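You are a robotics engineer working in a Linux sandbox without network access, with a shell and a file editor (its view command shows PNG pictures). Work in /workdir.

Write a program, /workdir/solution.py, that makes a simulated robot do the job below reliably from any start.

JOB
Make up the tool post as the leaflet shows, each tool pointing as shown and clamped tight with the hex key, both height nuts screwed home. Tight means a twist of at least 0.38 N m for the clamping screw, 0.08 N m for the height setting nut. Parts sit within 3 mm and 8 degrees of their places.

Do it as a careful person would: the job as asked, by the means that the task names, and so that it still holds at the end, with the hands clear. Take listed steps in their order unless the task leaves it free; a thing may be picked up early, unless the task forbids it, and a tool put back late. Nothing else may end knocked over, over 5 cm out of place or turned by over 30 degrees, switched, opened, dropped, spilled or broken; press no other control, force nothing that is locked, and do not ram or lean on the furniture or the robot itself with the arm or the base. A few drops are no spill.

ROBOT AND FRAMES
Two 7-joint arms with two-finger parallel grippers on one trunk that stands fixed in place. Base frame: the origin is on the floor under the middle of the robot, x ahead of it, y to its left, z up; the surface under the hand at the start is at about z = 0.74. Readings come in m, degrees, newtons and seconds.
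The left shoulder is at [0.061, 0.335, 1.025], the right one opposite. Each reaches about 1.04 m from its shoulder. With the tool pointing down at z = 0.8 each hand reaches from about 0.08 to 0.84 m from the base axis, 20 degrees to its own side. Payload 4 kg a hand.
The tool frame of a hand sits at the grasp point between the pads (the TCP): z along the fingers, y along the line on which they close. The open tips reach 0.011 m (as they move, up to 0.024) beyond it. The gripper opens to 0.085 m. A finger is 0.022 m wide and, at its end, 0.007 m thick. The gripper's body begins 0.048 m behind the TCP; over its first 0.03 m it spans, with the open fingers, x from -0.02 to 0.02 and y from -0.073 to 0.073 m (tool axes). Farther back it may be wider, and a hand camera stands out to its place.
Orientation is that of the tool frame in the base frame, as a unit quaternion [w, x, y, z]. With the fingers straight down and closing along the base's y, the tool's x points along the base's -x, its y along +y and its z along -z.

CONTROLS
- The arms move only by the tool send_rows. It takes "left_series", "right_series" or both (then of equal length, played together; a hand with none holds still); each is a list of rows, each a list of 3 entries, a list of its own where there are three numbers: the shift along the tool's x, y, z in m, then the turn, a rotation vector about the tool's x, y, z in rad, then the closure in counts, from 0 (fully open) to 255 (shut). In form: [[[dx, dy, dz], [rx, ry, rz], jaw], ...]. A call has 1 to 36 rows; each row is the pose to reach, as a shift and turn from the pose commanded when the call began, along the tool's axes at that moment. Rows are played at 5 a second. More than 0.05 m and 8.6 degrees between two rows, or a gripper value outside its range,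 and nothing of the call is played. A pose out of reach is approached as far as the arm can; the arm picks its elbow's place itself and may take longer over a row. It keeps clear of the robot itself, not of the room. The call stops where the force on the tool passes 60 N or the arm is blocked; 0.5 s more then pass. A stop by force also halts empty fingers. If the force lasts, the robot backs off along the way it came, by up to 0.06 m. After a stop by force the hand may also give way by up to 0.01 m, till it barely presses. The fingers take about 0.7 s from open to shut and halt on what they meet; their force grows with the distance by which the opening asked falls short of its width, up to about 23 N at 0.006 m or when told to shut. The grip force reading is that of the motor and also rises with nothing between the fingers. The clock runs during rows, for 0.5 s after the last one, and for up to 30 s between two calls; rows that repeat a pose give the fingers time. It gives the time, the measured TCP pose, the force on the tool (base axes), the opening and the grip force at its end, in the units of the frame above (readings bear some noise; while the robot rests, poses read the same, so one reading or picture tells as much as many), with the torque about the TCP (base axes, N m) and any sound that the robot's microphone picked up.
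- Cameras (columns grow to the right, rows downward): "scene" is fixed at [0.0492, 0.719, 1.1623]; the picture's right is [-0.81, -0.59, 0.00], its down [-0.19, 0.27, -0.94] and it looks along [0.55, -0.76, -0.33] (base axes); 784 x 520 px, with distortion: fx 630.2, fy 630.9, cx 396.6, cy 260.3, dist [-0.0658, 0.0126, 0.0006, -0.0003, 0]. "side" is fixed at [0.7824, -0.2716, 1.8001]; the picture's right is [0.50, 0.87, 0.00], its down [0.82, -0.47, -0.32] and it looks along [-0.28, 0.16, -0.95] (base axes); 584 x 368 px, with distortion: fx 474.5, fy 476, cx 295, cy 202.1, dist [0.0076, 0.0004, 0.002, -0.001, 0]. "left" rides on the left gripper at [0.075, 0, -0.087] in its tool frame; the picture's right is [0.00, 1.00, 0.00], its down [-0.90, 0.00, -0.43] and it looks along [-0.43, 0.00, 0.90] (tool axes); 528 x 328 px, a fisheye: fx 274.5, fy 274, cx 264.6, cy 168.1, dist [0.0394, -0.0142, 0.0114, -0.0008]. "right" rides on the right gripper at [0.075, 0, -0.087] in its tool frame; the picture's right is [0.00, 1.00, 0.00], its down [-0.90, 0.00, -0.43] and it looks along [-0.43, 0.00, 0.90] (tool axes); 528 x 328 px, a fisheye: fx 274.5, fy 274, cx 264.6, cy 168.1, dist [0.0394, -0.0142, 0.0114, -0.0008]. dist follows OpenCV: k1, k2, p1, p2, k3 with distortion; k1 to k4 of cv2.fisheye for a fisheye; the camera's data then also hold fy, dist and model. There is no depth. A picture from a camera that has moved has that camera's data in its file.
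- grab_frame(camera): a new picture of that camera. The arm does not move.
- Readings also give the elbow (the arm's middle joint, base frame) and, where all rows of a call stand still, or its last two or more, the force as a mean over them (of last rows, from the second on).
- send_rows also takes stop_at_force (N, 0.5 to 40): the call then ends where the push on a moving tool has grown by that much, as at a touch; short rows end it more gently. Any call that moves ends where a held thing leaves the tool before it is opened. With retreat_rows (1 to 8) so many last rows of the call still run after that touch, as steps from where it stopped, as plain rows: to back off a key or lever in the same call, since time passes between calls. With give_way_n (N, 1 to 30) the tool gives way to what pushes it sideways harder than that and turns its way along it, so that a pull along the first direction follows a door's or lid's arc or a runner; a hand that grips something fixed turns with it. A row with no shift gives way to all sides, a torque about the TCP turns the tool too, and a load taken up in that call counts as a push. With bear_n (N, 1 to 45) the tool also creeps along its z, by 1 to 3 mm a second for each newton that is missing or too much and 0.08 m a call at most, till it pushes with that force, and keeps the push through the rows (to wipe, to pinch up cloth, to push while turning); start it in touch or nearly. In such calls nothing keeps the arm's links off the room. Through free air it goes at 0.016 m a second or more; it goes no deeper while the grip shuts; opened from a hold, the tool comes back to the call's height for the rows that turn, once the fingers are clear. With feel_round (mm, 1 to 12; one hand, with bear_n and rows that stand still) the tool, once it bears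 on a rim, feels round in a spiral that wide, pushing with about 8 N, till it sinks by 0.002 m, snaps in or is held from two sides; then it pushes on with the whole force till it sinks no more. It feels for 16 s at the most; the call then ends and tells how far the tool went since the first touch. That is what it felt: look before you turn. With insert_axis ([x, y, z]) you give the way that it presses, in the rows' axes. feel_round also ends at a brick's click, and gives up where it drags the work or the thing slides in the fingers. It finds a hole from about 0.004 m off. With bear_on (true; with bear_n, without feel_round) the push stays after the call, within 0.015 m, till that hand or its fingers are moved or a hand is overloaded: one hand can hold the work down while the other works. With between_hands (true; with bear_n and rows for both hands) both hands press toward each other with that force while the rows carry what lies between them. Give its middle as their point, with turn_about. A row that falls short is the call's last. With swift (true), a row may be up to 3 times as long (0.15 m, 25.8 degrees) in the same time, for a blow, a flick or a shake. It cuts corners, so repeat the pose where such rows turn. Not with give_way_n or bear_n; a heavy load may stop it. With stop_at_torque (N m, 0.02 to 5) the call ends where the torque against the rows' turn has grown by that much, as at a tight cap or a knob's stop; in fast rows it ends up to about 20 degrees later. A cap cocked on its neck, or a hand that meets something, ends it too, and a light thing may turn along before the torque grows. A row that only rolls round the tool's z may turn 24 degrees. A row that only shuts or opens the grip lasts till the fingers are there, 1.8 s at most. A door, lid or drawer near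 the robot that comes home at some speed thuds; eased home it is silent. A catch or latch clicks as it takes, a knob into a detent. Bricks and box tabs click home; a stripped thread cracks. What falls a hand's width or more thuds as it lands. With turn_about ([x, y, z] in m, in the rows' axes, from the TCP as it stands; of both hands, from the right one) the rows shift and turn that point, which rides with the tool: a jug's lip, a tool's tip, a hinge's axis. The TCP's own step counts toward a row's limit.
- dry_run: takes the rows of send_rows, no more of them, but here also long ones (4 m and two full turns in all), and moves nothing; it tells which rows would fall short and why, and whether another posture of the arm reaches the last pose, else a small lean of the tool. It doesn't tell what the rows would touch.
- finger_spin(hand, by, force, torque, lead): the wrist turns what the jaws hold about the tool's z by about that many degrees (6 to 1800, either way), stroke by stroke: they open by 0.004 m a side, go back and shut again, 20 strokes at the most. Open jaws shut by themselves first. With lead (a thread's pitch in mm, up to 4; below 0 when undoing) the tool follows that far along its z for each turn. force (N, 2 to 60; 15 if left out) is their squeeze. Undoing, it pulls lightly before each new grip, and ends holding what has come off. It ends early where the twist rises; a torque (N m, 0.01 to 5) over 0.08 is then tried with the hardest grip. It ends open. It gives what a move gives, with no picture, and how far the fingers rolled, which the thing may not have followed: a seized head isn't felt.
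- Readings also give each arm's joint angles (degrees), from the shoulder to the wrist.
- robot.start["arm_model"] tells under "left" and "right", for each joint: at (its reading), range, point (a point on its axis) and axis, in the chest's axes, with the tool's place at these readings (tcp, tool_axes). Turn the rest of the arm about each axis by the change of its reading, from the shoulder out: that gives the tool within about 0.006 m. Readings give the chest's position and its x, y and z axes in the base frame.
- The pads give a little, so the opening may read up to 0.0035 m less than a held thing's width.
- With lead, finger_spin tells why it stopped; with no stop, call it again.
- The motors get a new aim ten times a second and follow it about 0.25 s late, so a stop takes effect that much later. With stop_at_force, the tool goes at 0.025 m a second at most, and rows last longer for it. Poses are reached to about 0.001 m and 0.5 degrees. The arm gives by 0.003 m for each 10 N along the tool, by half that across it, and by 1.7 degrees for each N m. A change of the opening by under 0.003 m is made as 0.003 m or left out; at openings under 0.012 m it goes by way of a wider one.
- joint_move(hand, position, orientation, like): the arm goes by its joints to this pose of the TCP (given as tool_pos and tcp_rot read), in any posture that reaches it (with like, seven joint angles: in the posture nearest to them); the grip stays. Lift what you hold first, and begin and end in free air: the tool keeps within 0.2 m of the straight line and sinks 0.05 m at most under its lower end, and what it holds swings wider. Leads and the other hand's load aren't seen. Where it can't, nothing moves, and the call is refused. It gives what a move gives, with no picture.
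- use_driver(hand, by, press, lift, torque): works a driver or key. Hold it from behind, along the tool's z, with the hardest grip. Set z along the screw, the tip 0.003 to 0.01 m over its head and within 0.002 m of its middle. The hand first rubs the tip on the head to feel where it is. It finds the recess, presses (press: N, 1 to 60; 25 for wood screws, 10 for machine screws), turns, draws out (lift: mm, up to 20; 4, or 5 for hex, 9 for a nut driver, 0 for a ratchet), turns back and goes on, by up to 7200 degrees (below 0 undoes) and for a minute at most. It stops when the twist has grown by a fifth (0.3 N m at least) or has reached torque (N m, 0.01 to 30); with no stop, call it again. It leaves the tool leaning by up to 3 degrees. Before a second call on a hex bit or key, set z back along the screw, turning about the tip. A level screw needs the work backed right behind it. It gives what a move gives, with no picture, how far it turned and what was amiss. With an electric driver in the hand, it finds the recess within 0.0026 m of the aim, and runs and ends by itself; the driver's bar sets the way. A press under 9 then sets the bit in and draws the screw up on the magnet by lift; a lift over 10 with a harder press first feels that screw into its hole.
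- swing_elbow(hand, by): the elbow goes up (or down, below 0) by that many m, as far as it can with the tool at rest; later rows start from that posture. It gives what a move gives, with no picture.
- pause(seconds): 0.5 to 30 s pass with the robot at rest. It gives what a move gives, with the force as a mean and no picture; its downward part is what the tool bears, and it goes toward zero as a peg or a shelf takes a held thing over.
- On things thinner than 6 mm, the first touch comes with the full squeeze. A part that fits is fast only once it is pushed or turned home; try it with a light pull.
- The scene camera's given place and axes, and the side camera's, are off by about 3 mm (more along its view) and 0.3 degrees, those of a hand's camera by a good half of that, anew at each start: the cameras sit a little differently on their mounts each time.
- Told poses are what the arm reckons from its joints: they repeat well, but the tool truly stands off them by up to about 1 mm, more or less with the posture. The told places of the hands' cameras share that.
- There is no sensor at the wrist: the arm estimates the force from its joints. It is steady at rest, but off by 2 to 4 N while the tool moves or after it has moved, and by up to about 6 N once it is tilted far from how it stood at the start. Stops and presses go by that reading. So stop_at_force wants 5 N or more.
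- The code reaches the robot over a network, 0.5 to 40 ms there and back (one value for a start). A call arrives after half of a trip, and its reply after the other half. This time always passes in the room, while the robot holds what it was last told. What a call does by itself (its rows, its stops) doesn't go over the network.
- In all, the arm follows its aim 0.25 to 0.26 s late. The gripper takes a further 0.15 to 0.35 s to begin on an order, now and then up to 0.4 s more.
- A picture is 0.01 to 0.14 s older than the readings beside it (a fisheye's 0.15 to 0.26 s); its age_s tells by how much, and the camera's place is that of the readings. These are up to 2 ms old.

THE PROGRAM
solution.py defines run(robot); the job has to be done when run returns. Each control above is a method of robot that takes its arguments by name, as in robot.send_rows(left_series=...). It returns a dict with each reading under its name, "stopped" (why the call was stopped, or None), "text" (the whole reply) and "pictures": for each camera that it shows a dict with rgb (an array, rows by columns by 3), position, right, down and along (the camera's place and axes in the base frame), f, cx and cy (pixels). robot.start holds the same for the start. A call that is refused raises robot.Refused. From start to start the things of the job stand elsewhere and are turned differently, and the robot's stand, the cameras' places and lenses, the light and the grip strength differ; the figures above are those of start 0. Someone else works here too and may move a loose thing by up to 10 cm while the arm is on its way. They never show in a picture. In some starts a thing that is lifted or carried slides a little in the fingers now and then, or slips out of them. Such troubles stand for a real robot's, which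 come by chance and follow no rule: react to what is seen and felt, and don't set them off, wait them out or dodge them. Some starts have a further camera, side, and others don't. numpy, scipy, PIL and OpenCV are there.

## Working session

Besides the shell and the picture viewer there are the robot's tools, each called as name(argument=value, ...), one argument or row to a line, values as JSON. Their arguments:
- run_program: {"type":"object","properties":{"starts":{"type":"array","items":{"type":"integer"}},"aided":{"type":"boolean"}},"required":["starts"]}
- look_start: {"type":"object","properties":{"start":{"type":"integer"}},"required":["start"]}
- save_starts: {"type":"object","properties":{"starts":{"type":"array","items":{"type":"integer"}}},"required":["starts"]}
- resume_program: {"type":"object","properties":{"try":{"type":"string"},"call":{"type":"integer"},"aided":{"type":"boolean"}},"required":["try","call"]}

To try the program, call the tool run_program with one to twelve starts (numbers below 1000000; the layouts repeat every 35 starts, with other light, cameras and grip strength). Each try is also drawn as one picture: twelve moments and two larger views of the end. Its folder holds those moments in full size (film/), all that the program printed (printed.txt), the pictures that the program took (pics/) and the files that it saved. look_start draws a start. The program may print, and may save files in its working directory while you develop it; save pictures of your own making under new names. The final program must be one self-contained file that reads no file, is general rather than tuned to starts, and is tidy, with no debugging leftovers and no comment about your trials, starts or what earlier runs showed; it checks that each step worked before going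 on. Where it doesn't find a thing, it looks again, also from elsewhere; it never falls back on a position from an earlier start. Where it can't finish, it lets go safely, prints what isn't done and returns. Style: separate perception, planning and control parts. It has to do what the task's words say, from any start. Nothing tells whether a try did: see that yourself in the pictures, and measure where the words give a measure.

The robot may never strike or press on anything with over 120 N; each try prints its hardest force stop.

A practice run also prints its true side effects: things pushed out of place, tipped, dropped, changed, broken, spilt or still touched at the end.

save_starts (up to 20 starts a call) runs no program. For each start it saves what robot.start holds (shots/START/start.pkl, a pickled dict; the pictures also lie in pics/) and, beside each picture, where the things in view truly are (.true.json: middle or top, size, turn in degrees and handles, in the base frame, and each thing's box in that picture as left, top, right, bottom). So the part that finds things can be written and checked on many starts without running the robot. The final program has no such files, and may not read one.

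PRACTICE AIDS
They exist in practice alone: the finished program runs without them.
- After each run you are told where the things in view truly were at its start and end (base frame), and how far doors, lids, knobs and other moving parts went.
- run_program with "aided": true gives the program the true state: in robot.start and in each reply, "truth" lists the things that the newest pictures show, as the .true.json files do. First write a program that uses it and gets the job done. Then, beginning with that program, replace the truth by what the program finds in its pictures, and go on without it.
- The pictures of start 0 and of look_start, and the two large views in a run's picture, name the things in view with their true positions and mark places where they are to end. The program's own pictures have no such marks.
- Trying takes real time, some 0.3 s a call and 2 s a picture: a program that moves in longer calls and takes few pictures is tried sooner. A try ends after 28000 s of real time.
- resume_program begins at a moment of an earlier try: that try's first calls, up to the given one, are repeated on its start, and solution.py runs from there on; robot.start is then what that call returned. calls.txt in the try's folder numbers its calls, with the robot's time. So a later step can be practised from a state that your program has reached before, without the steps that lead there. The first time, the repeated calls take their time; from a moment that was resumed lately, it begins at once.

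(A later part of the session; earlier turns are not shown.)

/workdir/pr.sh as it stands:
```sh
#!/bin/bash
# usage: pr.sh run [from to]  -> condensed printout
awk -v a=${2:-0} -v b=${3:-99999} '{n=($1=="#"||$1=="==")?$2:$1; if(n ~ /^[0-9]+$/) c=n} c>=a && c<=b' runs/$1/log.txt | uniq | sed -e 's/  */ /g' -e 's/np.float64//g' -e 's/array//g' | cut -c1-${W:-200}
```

View /workdir/v/a.png

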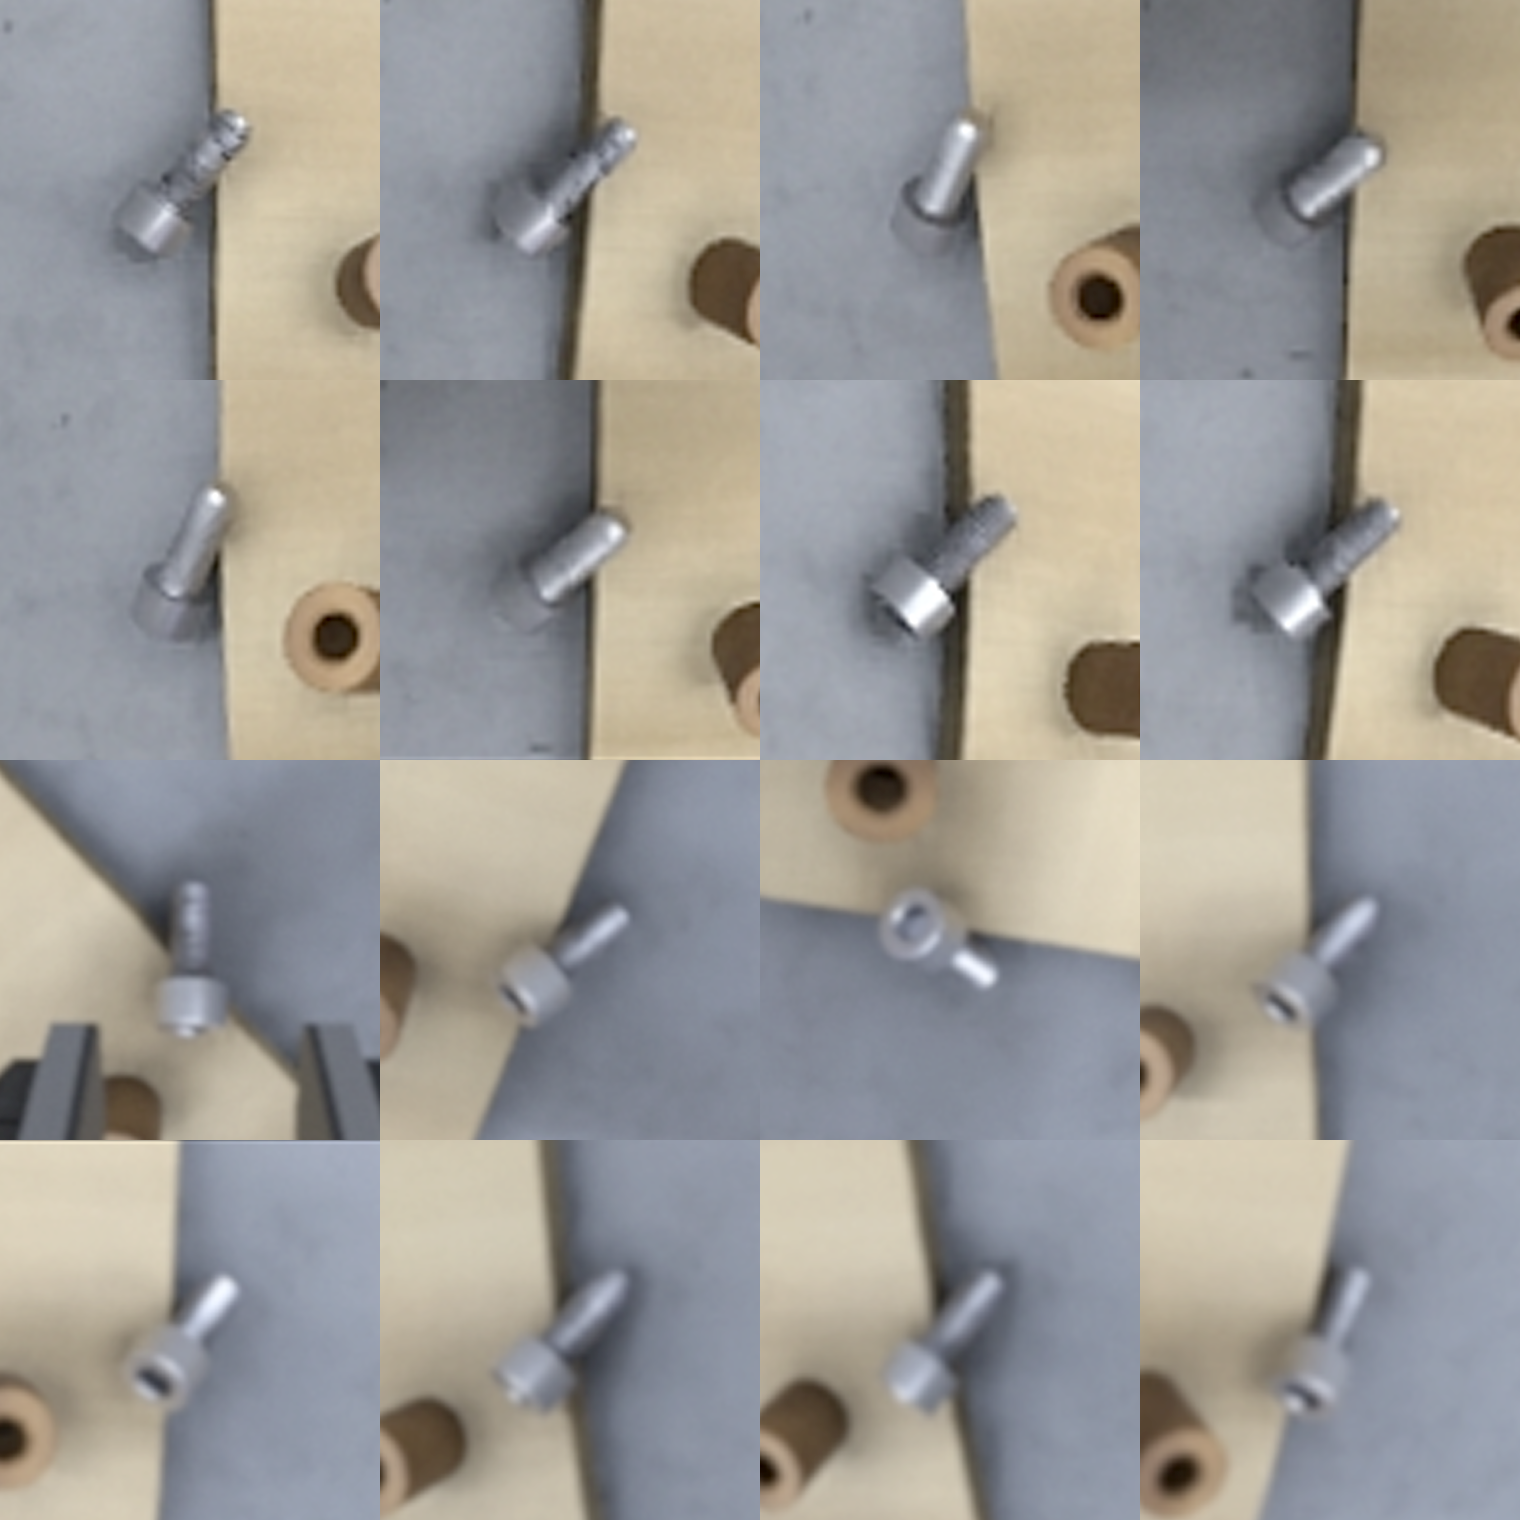

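```bash
cd /workdir && sed -n 130,246p src/20_view.py; ls runs/051_start28/*.state runs/051_start32/*.state runs/051_start25/*.state | tr '\n' ' '; cat p2.sh t52.py | head -40
```

```text
        points, tangents = body.shape.edges(apply(inverse(body.T), view.eye))
        points, tangents = apply(body.T, points), tangents @ body.T[:3, :3].T
        pixels, slopes = view.linearise(points)
        along = np.einsum('nij,nj->ni', slopes, tangents)
        length = np.linalg.norm(along, axis=1) * body.shape.step
        keep = view.contains(pixels) & (length > 0.2 * body.shape.step * np.linalg.norm(slopes[:, 0], axis=1))
        keep[keep] = ~view.hidden(points[keep], others)
        self.points, self.pixels, self.length = points[keep], pixels[keep], length[keep]
        along = unit(along[keep])
        self.normals = np.c_[-along[:, 1], along[:, 0]]
        self.slopes = np.einsum('ni,nij->nj', self.normals, slopes[keep])
        self.offsets, self.strengths = np.zeros((2, len(self.points), 3))
        if len(self.points):
            self._search(view, along, reach)

    def _search(self, view, along, reach):
        steps = np.arange(-math.ceil(reach) - 1.5, math.ceil(reach) + 2, 0.5)
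        line = self.pixels[:, None] + steps[:, None] * self.normals[:, None]
        before, at, after = (view.sample(view.smooth, line + k * along[:, None]) for k in (-1.2, 0, 1.2))
        profile = (before + at + after) / 3
        across = np.linalg.norm(profile[:, 2:] - profile[:, :-2], axis=2)
        lengthwise = np.linalg.norm(after - before, axis=2)[:, 1:-1] / 2.4
        contrast = (across - lengthwise) / np.sqrt(profile[:, 1:-1].mean(2) + 20)
        a, b, c = across[:, :-2], across[:, 1:-1], across[:, 2:]
        peaks = np.where((b >= a) & (b > c), contrast[:, 1:-1].clip(0), 0)
        places = steps[2:-2] + 0.25 * (a - c) / np.minimum(a - 2 * b + c, -1e-6)
        best = np.argsort(-peaks, axis=1)[:, :3]
        strength = np.take_along_axis(peaks, best, 1)
        self.offsets = np.take_along_axis(places, best, 1).clip(-50, 50)
        self.strengths = strength ** 2 / (strength ** 2 + view.faint ** 2)

    def pull(self, moved, sigma):
        """For points that have moved so far across their edges: where the picture wants each, and how firmly."""
        share = self.strengths * np.exp(-0.5 * ((self.offsets - moved[:, None]) / sigma) ** 2)
        total = share.sum(1)
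        return (share * self.offsets).sum(1) / (total + 1e-9), total / (total + 0.25) * np.minimum(self.length, 3) / 3

    def match(self, sigma=0.7):
        """How well each point sits on an edge of the picture, from 0 to 1."""
        return (self.strengths * np.exp(-0.5 * (self.offsets / sigma) ** 2)).max(1)


class Freedom:
    """Up to six unknowns of a fit: a shift and a turn along the axes of the frame `where`, with their spreads."""

    def __init__(self, where, shift_mm, turn_degrees):
        self.where = where
        self.spread = np.r_[np.broadcast_to(shift_mm, 3) * MM, np.radians(np.broadcast_to(turn_degrees, 3))] + 1e-7
        self.value = np.zeros(6)

    @property
    def local(self):
        return pose(self.value[:3], spin(self.value[3:]))

    def motion(self, where=None):
        where = self.where if where is None else where
        return where @ self.local @ inverse(where)

    def slopes(self, trace, where):
        arm = trace.points - apply(where, self.value[:3])
        return np.c_[trace.slopes @ where[:3, :3], np.cross(arm, trace.slopes) @ where[:3, :3]]


class Link:
    """A body seen in a view, with the freedoms that move the body and those that move the camera on its mount."""

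    def __init__(self, body, view, body_moves=(), camera_moves=(), others=()):
        self.body, self.view, self.others = body, view, others
        self.body_moves, self.camera_moves = body_moves, camera_moves
        self.body_start, self.view_start = body.T, view.T

    def update(self):
        self.body.T, self.view.T = self.body_start, self.view_start
        for freedom in self.body_moves:
            self.body.T = freedom.motion() @ self.body.T
        for freedom in self.camera_moves:
            self.view.T = freedom.motion(self.frame_of(freedom)) @ self.view.T

    def frame_of(self, freedom):
        return self.view_start if freedom.where is None else freedom.where


EDGE_NOISE = 0.6    # pixels


def adjust(links, reaches=(5, 3, 2, 1.5)):
    """Move bodies and cameras until the edges of the shapes lie on those in the pictures. Gives the covariance."""
    freedoms = list({id(f): f for link in links for f in [*link.body_moves, *link.camera_moves]}.values())
    column = {id(f): slice(6 * i, 6 * i + 6) for i, f in enumerate(freedoms)}
    spread = np.concatenate([f.spread for f in freedoms])
    for reach in reaches:
        traces, rows = [], []
        for link in links:
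            trace = Trace(link.body, link.view, reach, link.others)
            J = np.zeros((len(trace.points), len(spread)))
            for f in link.body_moves:
                J[:, column[id(f)]] += f.slopes(trace, f.where)
            for f in link.camera_moves:
                J[:, column[id(f)]] -= f.slopes(trace, link.frame_of(f))
            traces.append(trace)
            rows.append(J * spread)
        start = np.concatenate([f.value for f in freedoms]) / spread
        step = np.zeros(len(spread))
        for sigma in np.geomspace(reach * 0.6, max(reach * 0.3, 0.6), 5):
            H, g = np.eye(len(spread)), -start
            for trace, J in zip(traces, rows):
                target, weight = trace.pull(J @ step, sigma)
                weighted = J.T * weight / max(sigma, EDGE_NOISE) ** 2
                H, g = H + weighted @ J, g + weighted @ target
            step = np.linalg.solve(H, g)
        for f in freedoms:
            f.value = f.value + (step * spread)[column[id(f)]]
        for link in links:
            link.update()
    return np.linalg.inv(H) * np.outer(spread, spread)


runs/051_start25/c0000.state runs/051_start25/c0076.state runs/051_start25/c0077.state runs/051_start25/c0135.state runs/051_start25/c0216.state runs/051_start25/c0241.state runs/051_start25/c0267.state runs/051_start25/c0274.state runs/051_start25/c0326.state runs/051_start25/c0356.state runs/051_start25/c0400.state runs/051_start25/c0424.state runs/051_start25/c0481.state runs/051_start25/c0505.state runs/051_start25/c0546.state runs/051_start25/c0641.state runs/051_start25/c0734.state runs/051_start25/c0828.state runs/051_start25/c0922.state runs/051_start25/c1015.state runs/051_start28/c0000.state runs/051_start28/c0073.state runs/051_start28/c0105.state runs/051_start28/c0163.state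 runs/051_start28/c0198.state runs/051_start28/c0236.state runs/051_start28/c0261.state runs/051_start28/c0293.state runs/051_start28/c0322.state runs/051_start28/c0351.state runs/051_start28/c0396.state runs/051_start28/c0457.state runs/051_start28/c0501.state runs/051_start28/c0537.state runs/051_start28/c0579.state runs/051_start28/c0647.state runs/051_start28/c0715.state runs/051_start28/c0784.state runs/051_start28/c0853.state runs/051_start28/c0975.state runs/051_start28/c1044.state runs/051_start28/c1112.state runs/051_start32/c0000.state runs/051_start32/c0079.state runs/051_start32/c0080.state runs/051_start32/c0115.state runs/051_start32/c0150.state runs/051_start32/c0176.state runs/051_start32/c0203.state runs/051_start32/c0232.state runs/051_start32/c0262.state runs/051_start32/c0306.state runs/051_start32/c0354.state runs/051_start32/c0392.state runs/051_start32/c0459.state runs/051_start32/c0500.state runs/051_start32/c0570.state runs/051_start32/c0638.state runs/051_start32/c0730.state runs/051_start32/c0831.state runs/051_start32/c0836.state runs/051_start32/c0870.state runs/051_start32/c1010.state runs/051_start32/c1062.state runs/051_start32/c1069.state runs/051_start32/c1076.state runs/051_start32/c1144.state runs/051_start32/c1151.state runs/051_start32/c1270.state runs/051_start32/c1277.state runs/051_start32/c1345.state #!/bin/bash
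cd /workdir; export OMP_NUM_THREADS=1 OPENBLAS_NUM_THREADS=1; s=$1; shift
for i in 0 1; do python3 $s $i 2 "$@" > v/o$i.txt 2>&1 & done; wait; cat v/o[01].txt
# dataset of small parts that do not stand in sockets: builds cached cases
exec(open('/workdir/t34.py').read())
def survey_case(run):
    k=int(run.split('start')[1])
    if os.path.exists(f'runs/{run}/end.state'): job=restore(None,run+'/end'); ns=job.numbers
    else:
        sts=sorted(glob.glob(f'runs/{run}/c*.state')); sts=[s for s in sts if int(s[-10:-6])>0]
        if not sts: return None
        job=restore(None,sts[0][5:-6]); ns=[int(f[-8:-4]) for f in sorted(glob.glob(f'runs/{run}/s*.pkl')) if int(f[-8:-4])<=int(sts[0][-10:-6])]
        ns=ns[:8]+ns[12:20]
    views=[]
    for n in ns:
        v=shot(run,n); v.arm=job.arms[v.side=='right']; v.T=v.told@v.arm.mount; views.append(v)
    return job,views,true_things(k)
def cases(runs):
    for run in runs:
        try: c=survey_case(run)
        except Exception as e: print(run,'skip',repr(e)[:80]); continue
        if not c: continue
        job,views,T=c; w=job.world
        if w.home is None: continue
        for t in T:
            kind=next((k for k in (SCREWS,SPINDLES,NUTS) if k.name in t['name']),None)
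            if kind and t['tilt']>5: yield run,w,views,kind,np.array(t['centre']),t['tilt']
    for state,lo,hi,true in (('046_start6/c0478',479,510,[0.71,-0.218,0.754]),('046_start6/c0573',574,605,[0.714,-0.2155,0.754]),('046_start6/c0768',769,854,[0.64,0.339,0.745]),('046_start6/c0768',855,944,[0.64,0.339,0.745])):
        if runs[0].endswith('1'): yield state,restore(None,state).world,allshots('046_start6',lo,hi),SCREWS,np.array(true),81
RUNS=["039_start11","039_start2","039_start3","039_start6","040_start35","040_start36","040_start38","040_start45","040_start51","041_start1","041_start3","041_start4","041_start5","041_start6","041_start7","041_start2"]
if __name__=='__main__':
    if len(sys.argv)>3: exec(open(sys.argv[3]).read())
    for run,w,views,kind,true,tilt in cases(RUNS[int(sys.argv[1])::int(sys.argv[2])]):
        known=[b for b in w.bodies() if not(getattr(b,'kind',None) in(SCREWS,SPINDLES,NUTS) and np.linalg.norm((b.middle-true)[:2])<0.014)]
        for v in views: v.discount(known,w.blind_areas())
        t=time.process_time(); relief=Relief(views,BENCH,true-0.05,true+0.05,20)
        cells=relief.cells(sorted(kind.heights),SILVER,BUSY,7); near=cells[np.linalg.norm((cells-true)[:,:2],axis=1)<0.02]
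        t=time.process_time(); p=explain([kind],relief,views,near,known) if len(near) else None
        d=(p.middle-true)/MM if p else None
        print('ok ' if p and np.linalg.norm(d)<3.5 and abs(angle(p.T[:3,2],Z)-tilt)<10 else 'BAD' if p else '---',run,kind.name,true,tilt,len(near),*((np.round(d,1),round(angle(p.T[:3,2],Z)),round(p.match,2)) if p else ()),'t%.1f'%(time.process_time()-t),flush=True)
```

```bash
cd /workdir && W=190 ./pr.sh 051_start34 690 1250 | grep -v -E 'DRIFT|  #' | head -120
```

```text
 697 inspect screw [-0.07 -0.28 0.23] 0.39 TRUE [-0.81 -0.99 -1.86] yaw -116.0 12 tilt 81 82.0 
 697 plan screw 9.86 pick l g16 tilt0 | put l g16 tilt0 @[0.71 0.32 0.74] | pick l g4 tilt45 | place l g4 tilt36
 700 hover [-0.21 0.03 0.01] 0.41 TRUE [-0.61 -0.96 -1.87] yaw -116.0 -173 tilt 81 82.0 
 702 missed [ 0.02 -0.47 -1.61] 12.4 [ 0.7 -0.9 3.9] 
fit the near left screw: the fingers did not get hold of the screw
== 705 fit the near left screw 1 t 1064.5 wall 1119 cpu 146
 705 plan screw 10.58 pick l g17 tilt0 | put l g17 tilt0 @[0.71 0.32 0.74] | pick l g4 tilt45 | place l g4 tilt36
 712 inspect screw [ 0.57 -0.85 -0.02] 0.47 TRUE [-1.2 -0.25 -1.86] yaw -116.0 -171 tilt 81 82.0 
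 712 plan screw 11.04 pick l g17 tilt0 | put l g17 tilt0 @[0.71 0.32 0.74] | pick l g4 tilt45 | place l g4 tilt36
 716 hover [ 0.42 -0.84 0.03] 0.36 TRUE [-1.63 0.51 -1.89] yaw -116.0 -170 tilt 81 82.0 
 718 missed [ 0.12 -0.59 -1.53] 12.8 [-1.5 0.9 3. ] 
fit the near left screw: the fingers did not get hold of the screw
== 721 fit the near left screw 2 t 1085.1 wall 1138 cpu 149
 721 plan screw 13.36 pick l g16 tilt0 | put l g16 tilt0 @[0.71 0.32 0.74] | pick l g4 tilt45 | place l g4 tilt36
 729 inspect screw [-1.25 1.02 -0.02] 0.4 TRUE [-1.32 -1.12 -1.86] yaw -116.0 -170 tilt 81 82.0 
 729 plan screw 12.86 pick l g16 tilt0 | put l g16 tilt0 @[0.71 0.32 0.74] | pick l g4 tilt45 | place l g4 tilt36
 729 makeshift ('left', ([-0., -0., 24.]), ([ 0., -0., -1.]), (1.6926208642125544)) 
 733 hover [-0.49 -0.27 0.01] 0.44 TRUE [-0.89 -0.76 -1.88] yaw -116.0 -173 tilt 81 82.0 
 735 took 12.8 13.0 38.8 -1.22 
 737 slid? 0.57 0.64 
 737 gauge [-0.45 0.81 0.1 ] [0.04 1.22 0.54] 0.57 TRUE [-0.15 -0.9 -1.03] yaw -114.0 -173 tilt 80 80.8 
 # 741 1117.1 send_rows ['stopped in row 10 (left hand): force'] [ 1.1 -0.2 4. ]
 # 742 1118.1 send_rows ['stopped in row 2 (left hand): force'] [0.1 1.8 1.9]
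fit the near left screw: a screw is not where it should be
== 745 fit the near left screw 3 t 1120.6 wall 1170 cpu 154
 764 found [('screw', ([500.53, 57.52, 745.36]), (0.47))] {} 
 814 found [('screw', ([499.54, 57.67, 745.16]), (0.47))] {} 
 814 plan screw 7.99 pick l g19 tilt0 | put l g19 tilt0 @[0.71 0.32 0.74] | pick l g4 tilt45 | place l g4 tilt36
 823 inspect screw [ 0.23 -0.26 -0.32] 0.42 TRUE [-0.3 -0.23 -1.86] yaw -74.0 157 tilt 81 82.0 
 823 plan screw 7.97 pick l g19 tilt0 | put l g19 tilt0 @[0.71 0.32 0.74] | pick l g4 tilt45 | place l g4 tilt36
 827 hover [-0.52 -0.52 0.03] 0.51 TRUE [ 0.16 0.28 -1.89] yaw -74.0 -14 tilt 81 82.0 
 829 took 28.4 28.3 38.9 0.85 
 831 gauge [-0.23 0.65 -0.08] [-0.67 -0.15 1.98] 0.79 TRUE [ 0.23 0.28 -0.85] yaw -88.0 -15 tilt 85 82.7 
 831 plan screw 5.94 put l g19 tilt0 @[0.71 0.32 0.74] | pick l g4 tilt45 | place l g4 tilt36
 835 gauge [ 0.37 -0. 0.08] [ 0.06 0.01 -0.08] 0.74 TRUE [ 1.33 0.69 -1.21] yaw -130.0 -62 tilt 84 81.9 
 839 plan screw 0.94 pick l g4 tilt45 | place l g4 tilt36
 846 inspect screw [6.63 2.18 0.01] 0.37 TRUE [-4.4 -2.91 -1.85] yaw -117.0 -62 tilt 81 82.0 
 846 plan screw 0.94 pick l g4 tilt45 | place l g4 tilt36
 850 hover [-2.53 -0.28 -0.04] 0.21 TRUE [-2.48 -3.02 -1.81] yaw -117.0 -58 tilt 81 82.0 
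fit the near left screw: a screw is not where it should be
== 851 fit the near left screw 4 t 1264.9 wall 1294 cpu 177
 870 found [] {'screw': 1} 
 920 found [('screw', ([706.09, 334.95, 746.01]), (0.48))] {} 
 920 plan screw 1.05 pick l g5 tilt45 | place l g5 tilt36
 929 inspect screw [-0.59 -0.2 -0.53] 0.43 TRUE [-0.32 -0.56 -1.86] yaw -117.0 118 tilt 81 82.0 
 929 plan screw 1.09 pick l g5 tilt44 | place l g5 tilt36
 933 hover [-0.27 0.3 -0.01] 0.44 TRUE [ 0.1 -0.76 -1.85] yaw -117.0 -56 tilt 81 82.0 
 935 took 12.8 13.0 38.8 0.62 
 937 slid? 0.55 0.55 
 937 gauge [0.12 0.02 0.06] [-0.61 0.16 0.53] 0.55 TRUE [ 0.56 -0.73 -1.46] yaw -118.0 -56 tilt 82 82.1 
 937 plan screw 0.01 place l g5 tilt36
 941 block [ 0.48 -0.09 0. ] 0.62 
 941 slid? 0.61 0.63 
 941 gauge [-0.73 0.99 -0.12] [ 0.57 -0.43 -0.5 ] 0.61 TRUE [-0.53 0.34 -0.26] yaw 75.0 90 tilt 1 0.8 
 943 insert [-26.15 68.65 60.87] 2.37 
 950 block [-0.12 0.76 0. ] 0.76 
 # 955 1477.3 finger_spin ['fingers rolled: 880.0', 'strokes: 6'] [ 1.5 -0.7 2.1]
 # 956 1548.7 finger_spin ['fingers rolled: 910.0', 'strokes: 6'] [ 0.9 -2.1 1.7]
 # 957 1603.7 finger_spin ['fingers rolled: 367.0', 'strokes: 6', 'stopped: it turns too hard, or the strokes slip, at about 0.38 N m'] [ 1.8 -0.9 1.8]
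 962 height 0.19 [-2.4 -4. 14.7] 
== 964 fit the far left screw 0 t 1611.2 wall 1565 cpu 197
 964 plan screw 9.29 pick l g14 tilt45 | put l g14 tilt48 @[0.51 0.07 0.74] | pick l g4 tilt45 | place l g4 tilt36
 974 inspect screw [0.02 0.03 0.31] 0.42 TRUE [ 0.77 0.85 -1.84] yaw 125.0 -120 tilt 81 82.0 
 974 plan screw 1.24 pick l g5 tilt44 | place l g5 tilt36
 974 makeshift ('right', ([-0., -0., 24.]), ([-0., 0., -1.]), (0.8926072807505206)) 
 980 hover [-0.57 1.44 0. ] 0.49 TRUE [ 0.67 -0.21 -1.85] yaw 125.0 -116 tilt 81 82.0 
 982 took 12.8 13.0 38.9 0.85 
 984 slid? 0.5 0.52 
 984 gauge [-0.9 1.07 -0.23] [ 0.08 -0.03 -1.12] 0.5 TRUE [ 0.61 0.95 -1.71] yaw 128.0 -115 tilt 80 81.9 
 # 988 1658.6 send_rows ['stopped in row 11 (right hand): force'] [ 1.7 -1.2 3.1]
 # 989 1659.7 send_rows ['stopped in row 3 (right hand): force'] [ 2.4 -1.1 3.3]
fit the far left screw: a screw is not where it should be
== 992 fit the far left screw 1 t 1662.1 wall 1605 cpu 201
 1011 found [('screw', ([ 612.35, -495.54, 745.09]), (0.49))] {} 
 1011 plan screw 0.84 pick r g1 tilt0 | place r g1 tilt0
 1018 inspect screw [-0.28 -0.35 0.25] 0.76 TRUE [-0.45 0.34 0.18] yaw -90.0 0 tilt 0 0.0 
 1018 plan screw 0.84 pick r g0 tilt0 | place r g0 tilt0
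 1022 hover [-0.54 -0.02 -0.05] 0.76 TRUE [0.09 0.37 0.23] yaw -90.0 80 tilt 0 0.0 
 1024 took 12.8 13.0 38.7 0.38 
 1026 slid? 0.57 0.58 
 1026 gauge [-0.45 -0.24 -0.11] [0.43 0.2 0. ] 0.57 TRUE [-0.32 0.03 0.01] yaw -90.0 80 tilt 1 0.6 
 1026 plan screw 0.63 place r g0 tilt0
 1030 block [ 0.56 -0.67 0. ] 0.67 
 1030 gauge [-0.09 1.3 -0.03] [ 0.12 -0.16 0. ] 0.7 TRUE [-0.42 0.59 0.36] yaw 40.0 -151 tilt 0 0.4 
 1032 insert [25.76 69.18 59.77] 1.27 
 # 1037 1787.3 finger_spin ['fingers rolled: 970.0', 'strokes: 6'] [ 1.9 -1.5 2. ]
 # 1038 1858.5 finger_spin ['fingers rolled: 900.0', 'strokes: 6'] [ 0.4 -1.4 1.6]
 # 1039 1928.8 finger_spin ['fingers rolled: 339.0', 'strokes: 9', 'stopped: it turns too hard, or the strokes slip, at about 0.29 N m'] [1.8 0.3 2.3]
 1045 height 0.16 [-1. -1.9 15.2] 
== 1047 fit the far right screw 0 t 1937.2 wall 1840 cpu 209
 1047 plan screw 2.16 pick r g9 tilt14 | place r g9 tilt67
 1055 inspect screw [-0.25 0.15 0.57] 0.45 TRUE [-2.74 -0.58 -1.84] yaw -161.0 84 tilt 81 82.0 
 1055 plan screw 2.16 pick r g9 tilt15 | place r g9 tilt67
 1059 hover [-0.93 -0.77 -0.01] 0.47 TRUE [-2.18 0.28 -1.84] yaw -161.0 -99 tilt 81 82.0 
 1061 took 12.8 13.0 39.1 0.3 
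 1063 slid? 0.52 0.52 
 1063 gauge [-0.24 -0.37 -0.05] [ 0.45 -0.02 -1.29] 0.52 TRUE [-0.94 -0.17 -1.42] yaw -155.0 -98 tilt 80 82.0 
 1063 plan screw 0.01 place r g9 tilt67
 1067 block [-0.84 -0.31 -0. ] 0.61 
 1067 slid? 0.54 0.59 
 1067 gauge [ 0.34 -0.18 0.21] [-0.39 -0.3 1.13] 0.54 TRUE [-0.22 0.04 0.52] yaw -106.0 -91 tilt 2 1.4 
 1069 insert [ 26.25 -67.76 59.77] 1.27 
 1074 block [0.2 0.05 0. ] 0.67 
 # 1079 2051.1 finger_spin ['fingers rolled: 940.0', 'strokes: 6'] [ 0.6 -0.3 2.1]
 # 1080 2121.7 finger_spin ['fingers rolled: 900.0', 'strokes: 6'] [ 2.3 -1.4 2.4]
 # 1081 2176.8 finger_spin ['fingers rolled: 328.0', 'strokes: 5', 'stopped: the grip shut on nothing'] [ 1.5 -0.9 2.2]
 # 1082 2177.6 send_rows ['stopped in row 2 (right hand): the held thing left the tool'] [2.3 0.8 2. ]
 # 1085 2181.8 send_rows ['stopped in row 7 (right hand): force'] [ 1.1 -0.6 4.3]
 # 1086 2183.2 send_rows ['stopped in row 2 (right hand): force'] [ 1.2 -0.7 4.2]
 1086 height 0.5 [ 1.2 -0.7 4.2] 
== 1088 fit the near right screw 0 t 2184.2 wall 2023 cpu 214
 1088 plan screw 1.41 pick r g7 tilt29 | place r g7 tilt52
 1095 inspect screw [-0.48 0.02 0.38] 0.5 TRUE [-2.15 -0.13 -1.84] yaw -56.0 77 tilt 81 82.0 
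 1095 plan screw 1.44 pick r g7 tilt30 | place r g7 tilt52
 1095 makeshift ('right', ([-0., 0., 24.]), ([ 0., -0., -1.]), (0.8926322223310461)) 
 1099 hover [-0.05 -0.12 0. ] 0.5 TRUE [-2.17 0.02 -1.85] yaw -56.0 61 tilt 81 82.0 
 1101 took 12.8 13.0 38.8 0.51 
 1103 slid? 0.57 0.58 
 1103 gauge [ 0.6 -0.58 0.15] [-0.04 -0.13 0.61] 0.57 TRUE [-0.99 -0.49 -1.15] yaw -60.0 61 tilt 81 81.9 
 # 1107 2219.6 send_rows ['stopped in row 10 (right hand): force'] [ 1.1 -0.8 3.1]
```

```bash
cd /workdir && W=190 ./pr.sh 051_start34 1107 1340 | grep -v -E 'DRIFT' | head -50; cat src/60_arm.py
```

```text
 # 1107 2219.6 send_rows ['stopped in row 10 (right hand): force'] [ 1.1 -0.8 3.1]
 # 1108 2220.6 send_rows ['stopped in row 3 (right hand): force'] [ 1. -1. 3.7]
fit the near right screw: a screw is not where it should be
== 1111 fit the near right screw 1 t 2223.1 wall 2056 cpu 219
 1130 found [('screw', ([ 612.86, -489.92, 745.45]), (0.48))] {} 
 1130 plan screw 0.96 pick r g4 tilt44 | place r g4 tilt37
 1137 inspect screw [ 0.65 -0.46 0.02] 0.46 TRUE [-0.24 2.06 -1.85] yaw 120.0 -120 tilt 81 82.0 
 1137 plan screw 0.96 pick r g4 tilt44 | place r g4 tilt37
 1137 makeshift ('right', ([-0., -0., 24.]), ([-0., 0., -1.]), (0.8926201604210823)) 
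 1141 hover [-1.24 0.42 0. ] 0.48 TRUE [ 0.71 1.86 -1.85] yaw 120.0 -120 tilt 81 81.9 
 1143 took 12.8 13.0 38.8 0.74 
 1145 slid? 0.65 0.69 
 1145 gauge [-0.27 0.62 0.09] [-0.06 0.92 -0.83] 0.65 TRUE [ 1.59 1.29 -1.38] yaw 123.0 -121 tilt 80 81.0 
 # 1149 2274.8 send_rows ['stopped in row 10 (right hand): force'] [0. 0.7 3.4]
 # 1150 2275.8 send_rows ['stopped in row 3 (right hand): force'] [0.3 0.7 3.5]
fit the near right screw: a screw is not where it should be
== 1153 fit the near right screw 2 t 2278.3 wall 2099 cpu 226
 1172 found [('screw', ([ 612.33, -488.11, 745. ]), (0.52))] {} 
 1224 found [('screw', ([ 612.7 , -484.2 , 744.54]), (0.45))] {} 
 1224 plan screw inf 
 1231 inspect screw [-0.8 -5.03 0.93] 0.46 TRUE [-0.12 0.52 -1.85] yaw -120.0 2 tilt 81 82.0 
 1231 plan screw 1.98 pick r g8 tilt14 | place r g8 tilt67
 1231 makeshift ('right', ([ 0., 0., 24.]), ([ 0., -0., -1.]), (0.8926001454151463)) 
 1235 hover [ 1.69 -0.91 -0.03] 0.52 TRUE [-1.74 0.72 -1.82] yaw -120.0 -2 tilt 81 82.0 
 1237 took 12.8 13.0 38.4 1.32 
 1239 gauge [-1.23 0.16 -0.34] [-0.06 0.37 -0.74] 0.66 TRUE [-0.22 0.42 -0.7 ] yaw -119.0 -1 tilt 81 81.6 
 # 1242 2385.7 send_rows ['stopped in row 11 (right hand): force'] [ 3.6 -1.1 2.5]
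 # 1243 2386.8 send_rows ['stopped in row 3 (right hand): force'] [ 3.2 -0.8 3. ]
fit the near right screw: a screw is not where it should be
== 1246 fit the near right screw 3 t 2389.2 wall 2189 cpu 242
 1264 found [('screw', ([ 611.31, -487.46, 745.33]), (0.51))] {} 
 1316 found [('screw', ([ 611.49, -485.7 , 743.99]), (0.46))] {} 
 1316 plan screw inf 
 1323 inspect screw [-0.42 -1.59 1.49] 0.51 TRUE [-0.27 -0.45 -1.86] yaw -122.0 -9 tilt 81 82.0 
 1323 plan screw 1.98 pick r g8 tilt14 | place r g8 tilt67
 1323 makeshift ('right', ([ 0., -0., 24.]), ([-0., -0., -1.]), (0.8926065014955389)) 
 1327 hover [ 0.34 -0.67 -0. ] 0.5 TRUE [-0.66 -0.31 -1.86] yaw -122.0 -3 tilt 81 82.0 
 1329 took 12.8 13.0 38.5 0.62 
 1331 gauge [-0.11 1.67 -0. ] [0.01 0.13 0.15] 0.68 TRUE [-0.15 1.47 -1.56] yaw -116.0 -3 tilt 82 81.9 
 # 1334 2500.8 send_rows ['stopped in row 11 (right hand): force'] [ 1. -1. 3.2]
 # 1335 2501.8 send_rows ['stopped in row 3 (right hand): force'] [ 1.1 -0.7 3.3]
fit the near right screw: a screw is not where it should be
== 1338 fit the near right screw 4 t 2504.3 wall 2284 cpu 259
# ======================================================================================================
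# Control
# ======================================================================================================

SHUT = 255


class Trouble(Exception):
    """A step did not go as planned; it may be tried again after a new look."""


class Missing(Trouble):
    """A part is not where it was last seen, or has left the fingers."""

    def __init__(self, part):
        super().__init__(f'a {part.kind.name} is not where it should be')
        self.part = part


def jaw_for(width):
    return int(np.clip(round((0.0853 - width) / 0.000335), 0, SHUT))


class Arm:
    """One arm with its gripper and camera. Every move starts from the measured pose."""

    def __init__(self, robot, side, readings):
        self.robot, self.side, self.readings = robot, side, readings
        self.sign = 1 if side == 'left' else -1
        self.reach = Reach(robot.start['arm_model'][side], np.array(robot.start['chest position']))
        self.stand = pose([0.42, self.sign * 0.52, 1.05], rot(Z, self.sign * 130) @ DOWN)    # out of the other's way
        self.mount = np.eye(4)
        self.jaw = jaw_for(self.width)
        self.held = None          # the part in the fingers
        self.grasp = None         # the way it is held
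        self.grip = None          # its pose in the tool frame
        self.first_grip = None    # that pose as the fingers shut, or after the last slide

    def reading(self, name):
        return self.readings[f'{self.side}_{name}']

    @property
    def T(self):
        w, x, y, z = self.reading('tcp_rot')
        return pose(self.reading('tool_pos'), Rotation.from_quat([x, y, z, w]).as_matrix())

    @property
    def width(self):
        return self.reading('width')

    @property
    def force(self):
        return np.array(self.reading('force'))

    @property
    def roll(self):
        return self.reach.roll_sign * self.reading('joint angles')[6]

    def distance(self, T):
        return np.linalg.norm((self.T - T)[:3, 3])

    def carrying(self, T):
        """The pose of the tool that puts the held part at T."""
        return T @ inverse(self.grip)

    def call(self, control, **arguments):
        try:
            reply = getattr(self.robot, control)(**arguments)
        except self.robot.Refused as refusal:
            raise Trouble(f'{control} was refused: {refusal}') from None
        self.readings.update(reply)
        if self.held:
            self.held.T = self.T @ self.grip
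            if self.width < 0.4 * self.grasp.width or 'left the tool' in (reply['stopped'] or ''):
                part = self.held
                self.release()
                raise Missing(part)
        return reply

    def rows(self, poses):
        back = inverse(self.T)
        return [[(back @ T)[:3, 3].tolist(), rotvec((back @ T)[:3, :3]).tolist(), self.jaw] for T in poses]

    def play(self, poses, **options):
        """Run through the poses; tells why the arm was stopped, if it was."""
        for first in range(0, len(poses), 36):
            if first and self.distance(poses[first - 1]) > 0.004:
                return 'the arm fell short'
            stopped = self.call('send_rows', **{f'{self.side}_series': self.rows(poses[first:first + 36])}, **options)['stopped']
            if stopped:
                return stopped
        return None

    def glide(self, goal, step=0.045, turn=7.5, rest=0, **options):
        return self.play(self.reach.line(self.T, goal, self.roll, step, turn)[0] + [goal] * rest, **options)

    def move(self, shift, step=0.01, **options):
        return self.glide(shifted(self.T, shift), step, **options)

    def push(self, goal, force, step=0.004):
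        """Move on to a pose until something firm resists; gives the distance that is left."""
        left = np.inf
        for _ in range(4):
            stopped = self.glide(goal, step, 2, stop_at_force=force)
            before, left = left, self.distance(goal)
            if not stopped and left < 0.0015 or left > before - MM:
                break
        return left

    def travel(self, goal, terrain, width=None):
        """Go to a pose by a free way and come to rest there; once up, the fingers take the given opening."""
        if self.reading('joint angles')[5] < 0:
            self.untangle()
        route = plan_route(self, goal, terrain, width)
        if route is None:
            raise Trouble('there is no free way for the hand')
        for stop in route:
            if (np.abs(stop - self.T).max() > 0.002 or stop is goal) and self.glide(stop, rest=2 * (stop is goal)):
                raise Trouble('the hand met something on its way')
            if width is not None:
                self.jaw = jaw_for(width)
        if width is not None and abs(self.width - width) > 0.002:
            self.set_jaw(self.jaw)
        if self.distance(goal) > 0.004 or np.abs(self.T - goal)[:3, :3].max() > 0.04:
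            self.untangle()
            raise Trouble('the hand did not get to its place')

    def untangle(self):
        """Raise the hand while the wrist rolls back from its end; then go aside by the joints, in the usual posture."""
        for _ in range(5):
            if self.T[2, 3] < BENCH + 0.24:
                self.play([shifted(self.T, k * np.array([-0.004, 0, 0.015])) @ pose(rotation=rot(Z, -7 * k * np.sign(self.roll)))
                           for k in range(1, 5)])
        x, y, z, w = Rotation.from_matrix(self.stand[:3, :3]).as_quat().tolist()
        self.call('joint_move', hand=self.side, position=self.stand[:3, 3].tolist(), orientation=[w, x, y, z],
                  like=[-20, 20, 0, 90, 0, 70, 0])

    def set_jaw(self, jaw):
        self.jaw = jaw
        self.call('send_rows', **{f'{self.side}_series': [[[0, 0, 0], [0, 0, 0], jaw]]})

    def take(self, part, grasp):
        """Shut the fingers on a part; tells whether they have met something of its width."""
        self.set_jaw(SHUT)
        if -0.0035 < self.width - grasp.width < 0.0028:
            self.held, self.grasp = part, grasp
            self.grip = self.first_grip = inverse(self.T) @ part.T
        return self.held is part

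    def release(self, slack=SLACK):
        self.held = None
        self.set_jaw(jaw_for(self.width + slack))

    def twirl(self, degrees, **options):
        """Turn what is between the fingers, stroke by stroke; tells why that stopped, if it did."""
        self.held = None
        stopped = self.call('finger_spin', hand=self.side, by=degrees, **options)['stopped']
        self.jaw = jaw_for(self.width)
        return stopped

    def view(self, picture):
        view = View(picture, self.mount, [Body(finger_screen(round(self.width / MM)), self.T)])
        view.arm, view.tool = self, self.T
        return view

    def look(self):
        return self.view(self.robot.grab_frame(camera=self.side)['pictures'][self.side])
```

```bash
cd /workdir && W=190 ./pr.sh 051_start27 300 545 | grep -v -E 'DRIFT' | head -90
```

```text
 301 gauge [ 0.21 -0.78 0.02] [0.91 0.14 0.31] 0.69 TRUE [-0.56 -3.46 0.27] yaw 115.0 115 tilt 0 0.7 
 301 plan holder 0.6 place l g5 tilt18
INJECTED drop of holder [0.709, 0.305, 0.876]
fit the left holder: a holder is not where it should be
== 306 fit the left holder 1 t 474.2 wall 675 cpu 94
 324 gone screw [684.36 300.17 754.05] 
 324 found [('holder', ([753.94, 298.56, 766.36]), (0.77)), ('screw', ([671.18, 294.15, 755.57]), (0.51))] {} 
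 324 plan holder 22.13 pick l g30 tilt0 | put l g30 tilt0 @[0.69 0.49 0.76] | pick l g32 tilt45 | put l g32 tilt45 @[ 0.52 -0.06 0.78] | pick r g26 tilt45 | put r g26 tilt45 @[ 0.5 -0.04 0.7
 331 inspect holder [0.12 0.57 0.23] 0.8 TRUE [-0.28 -7.1 -0.64] yaw -35.0 -76 tilt 90 90.3 
 331 plan holder 22.13 pick l g30 tilt0 | put l g30 tilt0 @[0.69 0.49 0.76] | pick l g32 tilt45 | put l g32 tilt45 @[ 0.52 -0.06 0.78] | pick r g26 tilt45 | put r g26 tilt45 @[ 0.5 -0.04 0.7
 335 hover [-0.31 -0.68 0.09] 0.69 TRUE [ 0.07 -6.45 -0.67] yaw -35.0 -45 tilt 90 90.2 
 337 took 38.0 37.5 25.5 0.58 
 339 slid? 0.62 0.7 
 339 gauge [0.67 0.21 1.7 ] [ 1.19 -2.85 0.14] 0.62 TRUE [-0.12 -7.2 -2.78] yaw 9.0 -11 tilt 90 91.3 
 339 plan holder 20.11 put l g30 tilt0 @[0.69 0.49 0.76] | pick l g32 tilt45 | put l g32 tilt45 @[ 0.52 -0.06 0.78] | pick r g26 tilt45 | put r g26 tilt45 @[ 0.5 -0.04 0.74] | pick l g1 tilt
 343 slid? 0.46 0.58 
 343 gauge [ 1.18 0.78 -0.94] [-2.47 1.65 -1.36] 0.46 TRUE [-0.28 -4.1 -5.74] yaw 96.0 -154 tilt 89 87.3 
 # 345 525.5 send_rows ['stopped in row 5 (left hand): force'] [-0.9 0.2 -3.2]
 348 plan holder 15.11 pick l g32 tilt45 | put l g32 tilt45 @[ 0.52 -0.06 0.78] | pick r g26 tilt45 | put r g26 tilt45 @[ 0.5 -0.04 0.74] | pick l g1 tilt0 | place l g1 tilt0
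 355 inspect holder [-0.07 -1.39 0.09] 0.67 TRUE [-0.64 -2.73 -0.56] yaw -1.0 179 tilt 90 89.8 
 355 plan holder 15.12 pick l g32 tilt44 | put l g32 tilt45 @[ 0.52 -0.06 0.78] | pick r g26 tilt45 | put r g26 tilt45 @[ 0.5 -0.04 0.74] | pick l g1 tilt0 | place l g1 tilt0
 359 hover [ 0.11 0.99 -0.16] 0.72 TRUE [-0.77 -3.77 -0.51] yaw -1.0 -158 tilt 90 89.6 
 361 took 38.0 37.5 26.0 0.65 
 363 gauge [-0.23 0.69 -0.49] [-0.83 0.13 -1.02] 0.73 TRUE [-1.49 -3.24 -0.64] yaw 28.0 -167 tilt 90 88.4 
 363 plan holder 12.65 put l g32 tilt45 @[ 0.52 -0.06 0.78] | pick r g26 tilt45 | put r g26 tilt45 @[ 0.5 -0.04 0.74] | pick l g1 tilt0 | place l g1 tilt0
 368 slid? 0.5 0.59 
 368 gauge [-1.69 -1.36 1.19] [ 1.7 -2.51 2.11] 0.5 TRUE [-6.39 2.24 -0.1 ] yaw -151.0 -153 tilt 89 89.5 
 372 plan holder 7.65 pick r g26 tilt45 | put r g26 tilt45 @[ 0.5 -0.04 0.74] | pick l g1 tilt0 | place l g1 tilt0
 382 inspect holder [-0.43 -0.15 0.01] 0.66 TRUE [-5.1 1.72 -0.02] yaw -149.0 -149 tilt 90 90.0 
 382 plan holder 7.65 pick r g26 tilt45 | put r g26 tilt45 @[ 0.5 -0.04 0.74] | pick l g1 tilt0 | place l g1 tilt0
 386 hover [-0.24 -0.4 0. ] 0.56 TRUE [-4.82 2.04 0.04] yaw -149.0 -149 tilt 90 89.8 
 388 took 34.9 35.0 25.8 0.55 
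 390 gauge [-0.09 -0.01 -0.09] [ 0.07 -0.28 -0.08] 0.66 TRUE [-5.55 2.19 0.33] yaw -149.0 -149 tilt 90 89.3 
 390 plan holder 5.02 put r g26 tilt45 @[ 0.5 -0.04 0.74] | pick l g1 tilt0 | place l g1 tilt0
 394 gauge [0.35 1.28 0.2 ] [0.12 0.02 0.21] 0.67 TRUE [-1.3 -1.56 1.04] yaw 30.0 30 tilt 1 0.5 
 398 plan holder 0.02 pick l g1 tilt0 | place l g1 tilt0
 407 inspect holder [ 1.99 -0.67 0.1 ] 0.61 TRUE [-1.99 -1.31 0.44] yaw 30.0 30 tilt 0 0.1 
fit the left holder: the holder did not get into the right grasp
== 408 fit the left holder 2 t 627.5 wall 815 cpu 111
 408 plan holder 0.02 pick l g1 tilt0 | place l g1 tilt0
 411 hover [0.35 0.2 0.02] 0.64 TRUE [-2.34 -1.37 0.51] yaw 30.0 31 tilt 0 0.3 
 413 took 7.6 7.3 25.5 0.26 
 415 slid? 0.63 0.64 
 415 gauge [-0.18 -0.26 -0.07] [ 0.28 -0.09 0.72] 0.63 TRUE [-2.51 -1.04 0.98] yaw 30.0 30 tilt 0 0.2 
 415 plan holder 0.01 place l g1 tilt0
 419 block [ 1.73 -0.32 -0. ] 0.71 
 419 slid? 0.64 0.64 
 419 gauge [ 0.49 -0.15 0.02] [0.1 0.87 0.27] 0.64 TRUE [-1.9 -2.31 0.31] yaw 91.0 91 tilt 0 1.0 
 421 insert [-0.03 60.34 37.76] 1.46 
 428 height 2.17 [-8.5 2.1 21.6] 
fit the left holder: the holder has not slid home
== 430 fit the left holder 3 t 658.9 wall 843 cpu 113
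 435 height 2.07 [-6.6 2.5 21.1] 
fit the left holder: the holder has not slid home
== 437 fit the left holder 4 t 665.7 wall 850 cpu 114
 488 gone screw [684.36 300.17 754.05] 
 488 found [('screw', ([ 609.71, -268.59, 744.46]), (0.45))] {} 
 # 494 739.3 send_rows ['stopped in row 3 (left hand): force'] [-1.8 -0.4 1.6]
 494 height 2.07 [-1.8 -0.4 1.6] 
fit the left holder: the holder has not slid home
== 496 fit the left holder 5 t 740.2 wall 916 cpu 123
 # 499 745.0 send_rows ['stopped in row 7 (left hand): force'] [-0.4 -0.1 1.4]
 500 height 2.37 [-0.6 1. 11.7] 
fit the left holder: the holder has not slid home
== 502 fit the left holder 6 t 747.0 wall 922 cpu 123
 507 height 2.27 [-6. 2.5 20.2] 
fit the left holder: the holder has not slid home
== 509 fit the left holder 7 t 753.9 wall 928 cpu 123
 # 513 759.0 send_rows ['stopped in row 7 (left hand): force'] [-0.7 0.4 2.3]
 514 height 2.27 [-0.7 1.1 10.6] 
fit the left holder: the holder has not slid home
== 516 leave the block in its place 0 t 761.1 wall 934 cpu 124
 523 shoved [-20.5 2.8 4.4] [60.36 6.1 -2.32] 66.56 
== 540 take the left hand away 0 t 804.4 wall 965 cpu 126
== 543 take the right hand away 0 t 810.1 wall 968 cpu 126
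Not done: fit the left holder, fit the right holder, fit the left tool, fit the right tool, fit the near left screw, fit the far left screw, fit the far right screw, fit the near right screw
```

```bash
cd /workdir && grep -h survey runs/05[01]_*/log.txt | cut -c1-100; for r in runs/05[01]_* runs/04[89]_*; do [ -f $r/log.txt ] && echo $r $(awk '/^==/{s=$0} / height /{ if (s ~ /holder/) printf "%s ", $3}' $r/log.txt) '|' $(awk '/^==/{s=$0} / height /{ if (s ~ /screw/) printf "%s ", $3}' $r/log.txt | cut -c1-60) '|' $(awk '/^==/{s=$0} / height /{ if (s ~ /nut/) printf "%s ", $3}' $r/log.txt| cut -c1-40); done; grep DRIFT runs/051_start27/log.txt | cut -c1-250
```

```text
   78 survey {} 3 [654.03  29.97 739.03] 
   75 survey {} 3 [705.11  29.78 739.42] 
   78 survey {} 3 [653.97  30.67 739.58] 
   75 survey {} 3 [ 655.26 -120.2   739.56] 
   75 survey {} 3 [654.01 -70.4  739.16] 
   75 survey {'screw': 1} 3 [706.13  81.48 739.77] 
   72 survey {'screw': 1} 3 [ 755.45 -119.41  739.46] 
   78 survey {} 3 [654.15 -19.73 739.32] 
   78 survey {} 3 [604.71 -19.79 739.79] 
   75 survey {} 3 [654.03 -68.56 739.38] 
   78 survey {'screw': 1} 3 [604.44 -69.23 740.07] 
   75 survey {} 3 [705.59  30.7  739.1 ] 
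   75 survey {} 3 [704.91 -69.93 739.51] 
runs/050_start12 1.35 0.57 | 1.07 1.22 0.36 0.59 | 0.55 -0.24
runs/050_start16 | |
runs/050_start23 0.58 0.72 | 0.47 0.27 0.46 0.36 0.63 0.42 0.42 0.72 | -0.43 0.02
runs/050_start24 0.65 0.51 | 0.63 0.41 0.32 0.34 | -0.15 -0.4
runs/050_start25 | |
runs/050_start26 | |
runs/050_start27 | |
runs/050_start28 | |
runs/051_start25 0.57 0.33 | -2.86 -4.36 -3.06 -3.76 -3.66 -3.36 -3.96 -3.26 |
runs/051_start26 1.02 0.61 | 0.73 0.71 4.1 0.49 0.61 | -0.19 -0.1
runs/051_start27 2.17 2.07 2.07 2.37 2.27 2.27 | |
runs/051_start28 0.91 0.81 | 0.81 0.79 0.9 |
runs/051_start29 0.94 -1.27 | 0.69 0.58 -1.83 5.88 -1.33 | -0.08 -2.28
runs/051_start30 0.27 0.07 | -0.23 -0.35 -0.13 -0.21 | -0.83 -0.74
runs/051_start31 0.82 0.83 | 0.28 0.63 8.26 0.86 0.86 0.7 0.5 | -0.08 0.01
runs/051_start32 0.32 0.16 | 0.15 -0.11 0.03 -0.61 |
runs/051_start33 0.97 1.07 | 0.87 0.55 0.95 0.95 1.67 0.87 | 0.05 0.47
runs/051_start34 0.68 0.61 | 0.19 0.16 0.5 |
runs/048_start0 0.88 0.69 | 0.91 0.81 0.9 0.25 0.65 0.66 | 0.28 -0.12
runs/048_start1 0.89 0.99 | 0.87 0.71 1.19 0.76 |
runs/048_start10 -0.71 1.2 | -0.93 -1.02 1.0 0.89 | -1.53 0.19
runs/048_start11 | |
runs/048_start13 1.26 0.73 | 1.11 1.18 0.26 3.78 8.98 8.78 8.98 8.88 8.78 8.78 8.88 8.88 | 0.56 -0.09
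runs/048_start18 | |
runs/048_start19 0.64 0.53 | 0.26 0.34 0.41 0.42 |
runs/048_start2 0.6 1.03 | 0.44 0.01 0.78 0.81 0.91 | -0.32 0.13
runs/048_start20 -0.13 -0.53 | |
runs/048_start4 0.48 0.41 | 2.01 0.31 0.25 0.07 0.22 | -0.32 -0.41
runs/048_start5 | |
runs/048_start9 | |
runs/049_start11 1.29 0.54 | 1.89 1.09 1.08 0.23 0.43 |
runs/049_start12 1.2 0.69 | 1.2 1.17 0.37 0.6 0.7 0.6 |
runs/049_start14 0.89 | |
runs/049_start15 1.02 1.19 | 0.9 0.8 0.8 0.91 1.09 |
runs/049_start16 0.13 | |
runs/049_start21 1.74 1.55 | 1.44 1.42 1.43 1.35 | 0.72 1.04
runs/049_start22 0.35 0.95 | 0.15 -0.06 0.75 0.58 |
runs/049_start23 0.35 0.68 | |
   76 DRIFT  block [ -1.1  -1.5   0.2 -90. ]
   120 DRIFT  block [-57.1  -0.5   0.2 -90. ]
   180 DRIFT  left plunger [ 0.4 -0.  -0.9  0. ]
   221 DRIFT  right plunger [-0.3 -0.  -1.   0. ]
   246 DRIFT  left spindle [ 0.2 -1.  -0.   0. ]
   285 DRIFT  right spindle [-0.2 -0.  -0.1  0. ]
   430 DRIFT  left holder [ 0.3 -1.   0.2  0. ]
   540 DRIFT  block [ -3.1   1.5   0.2 -89. ]; left plunger [-0.4  0.  -0.9  0. ]; right spindle [-0.3  1.  -0.1  0. ]; left spindle [ 0.3 -0.  -0.   0. ]; right plunger [ 0.4  1.  -1.   0. ]; left holder [-0.1  0.   0.2  0. ]
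```

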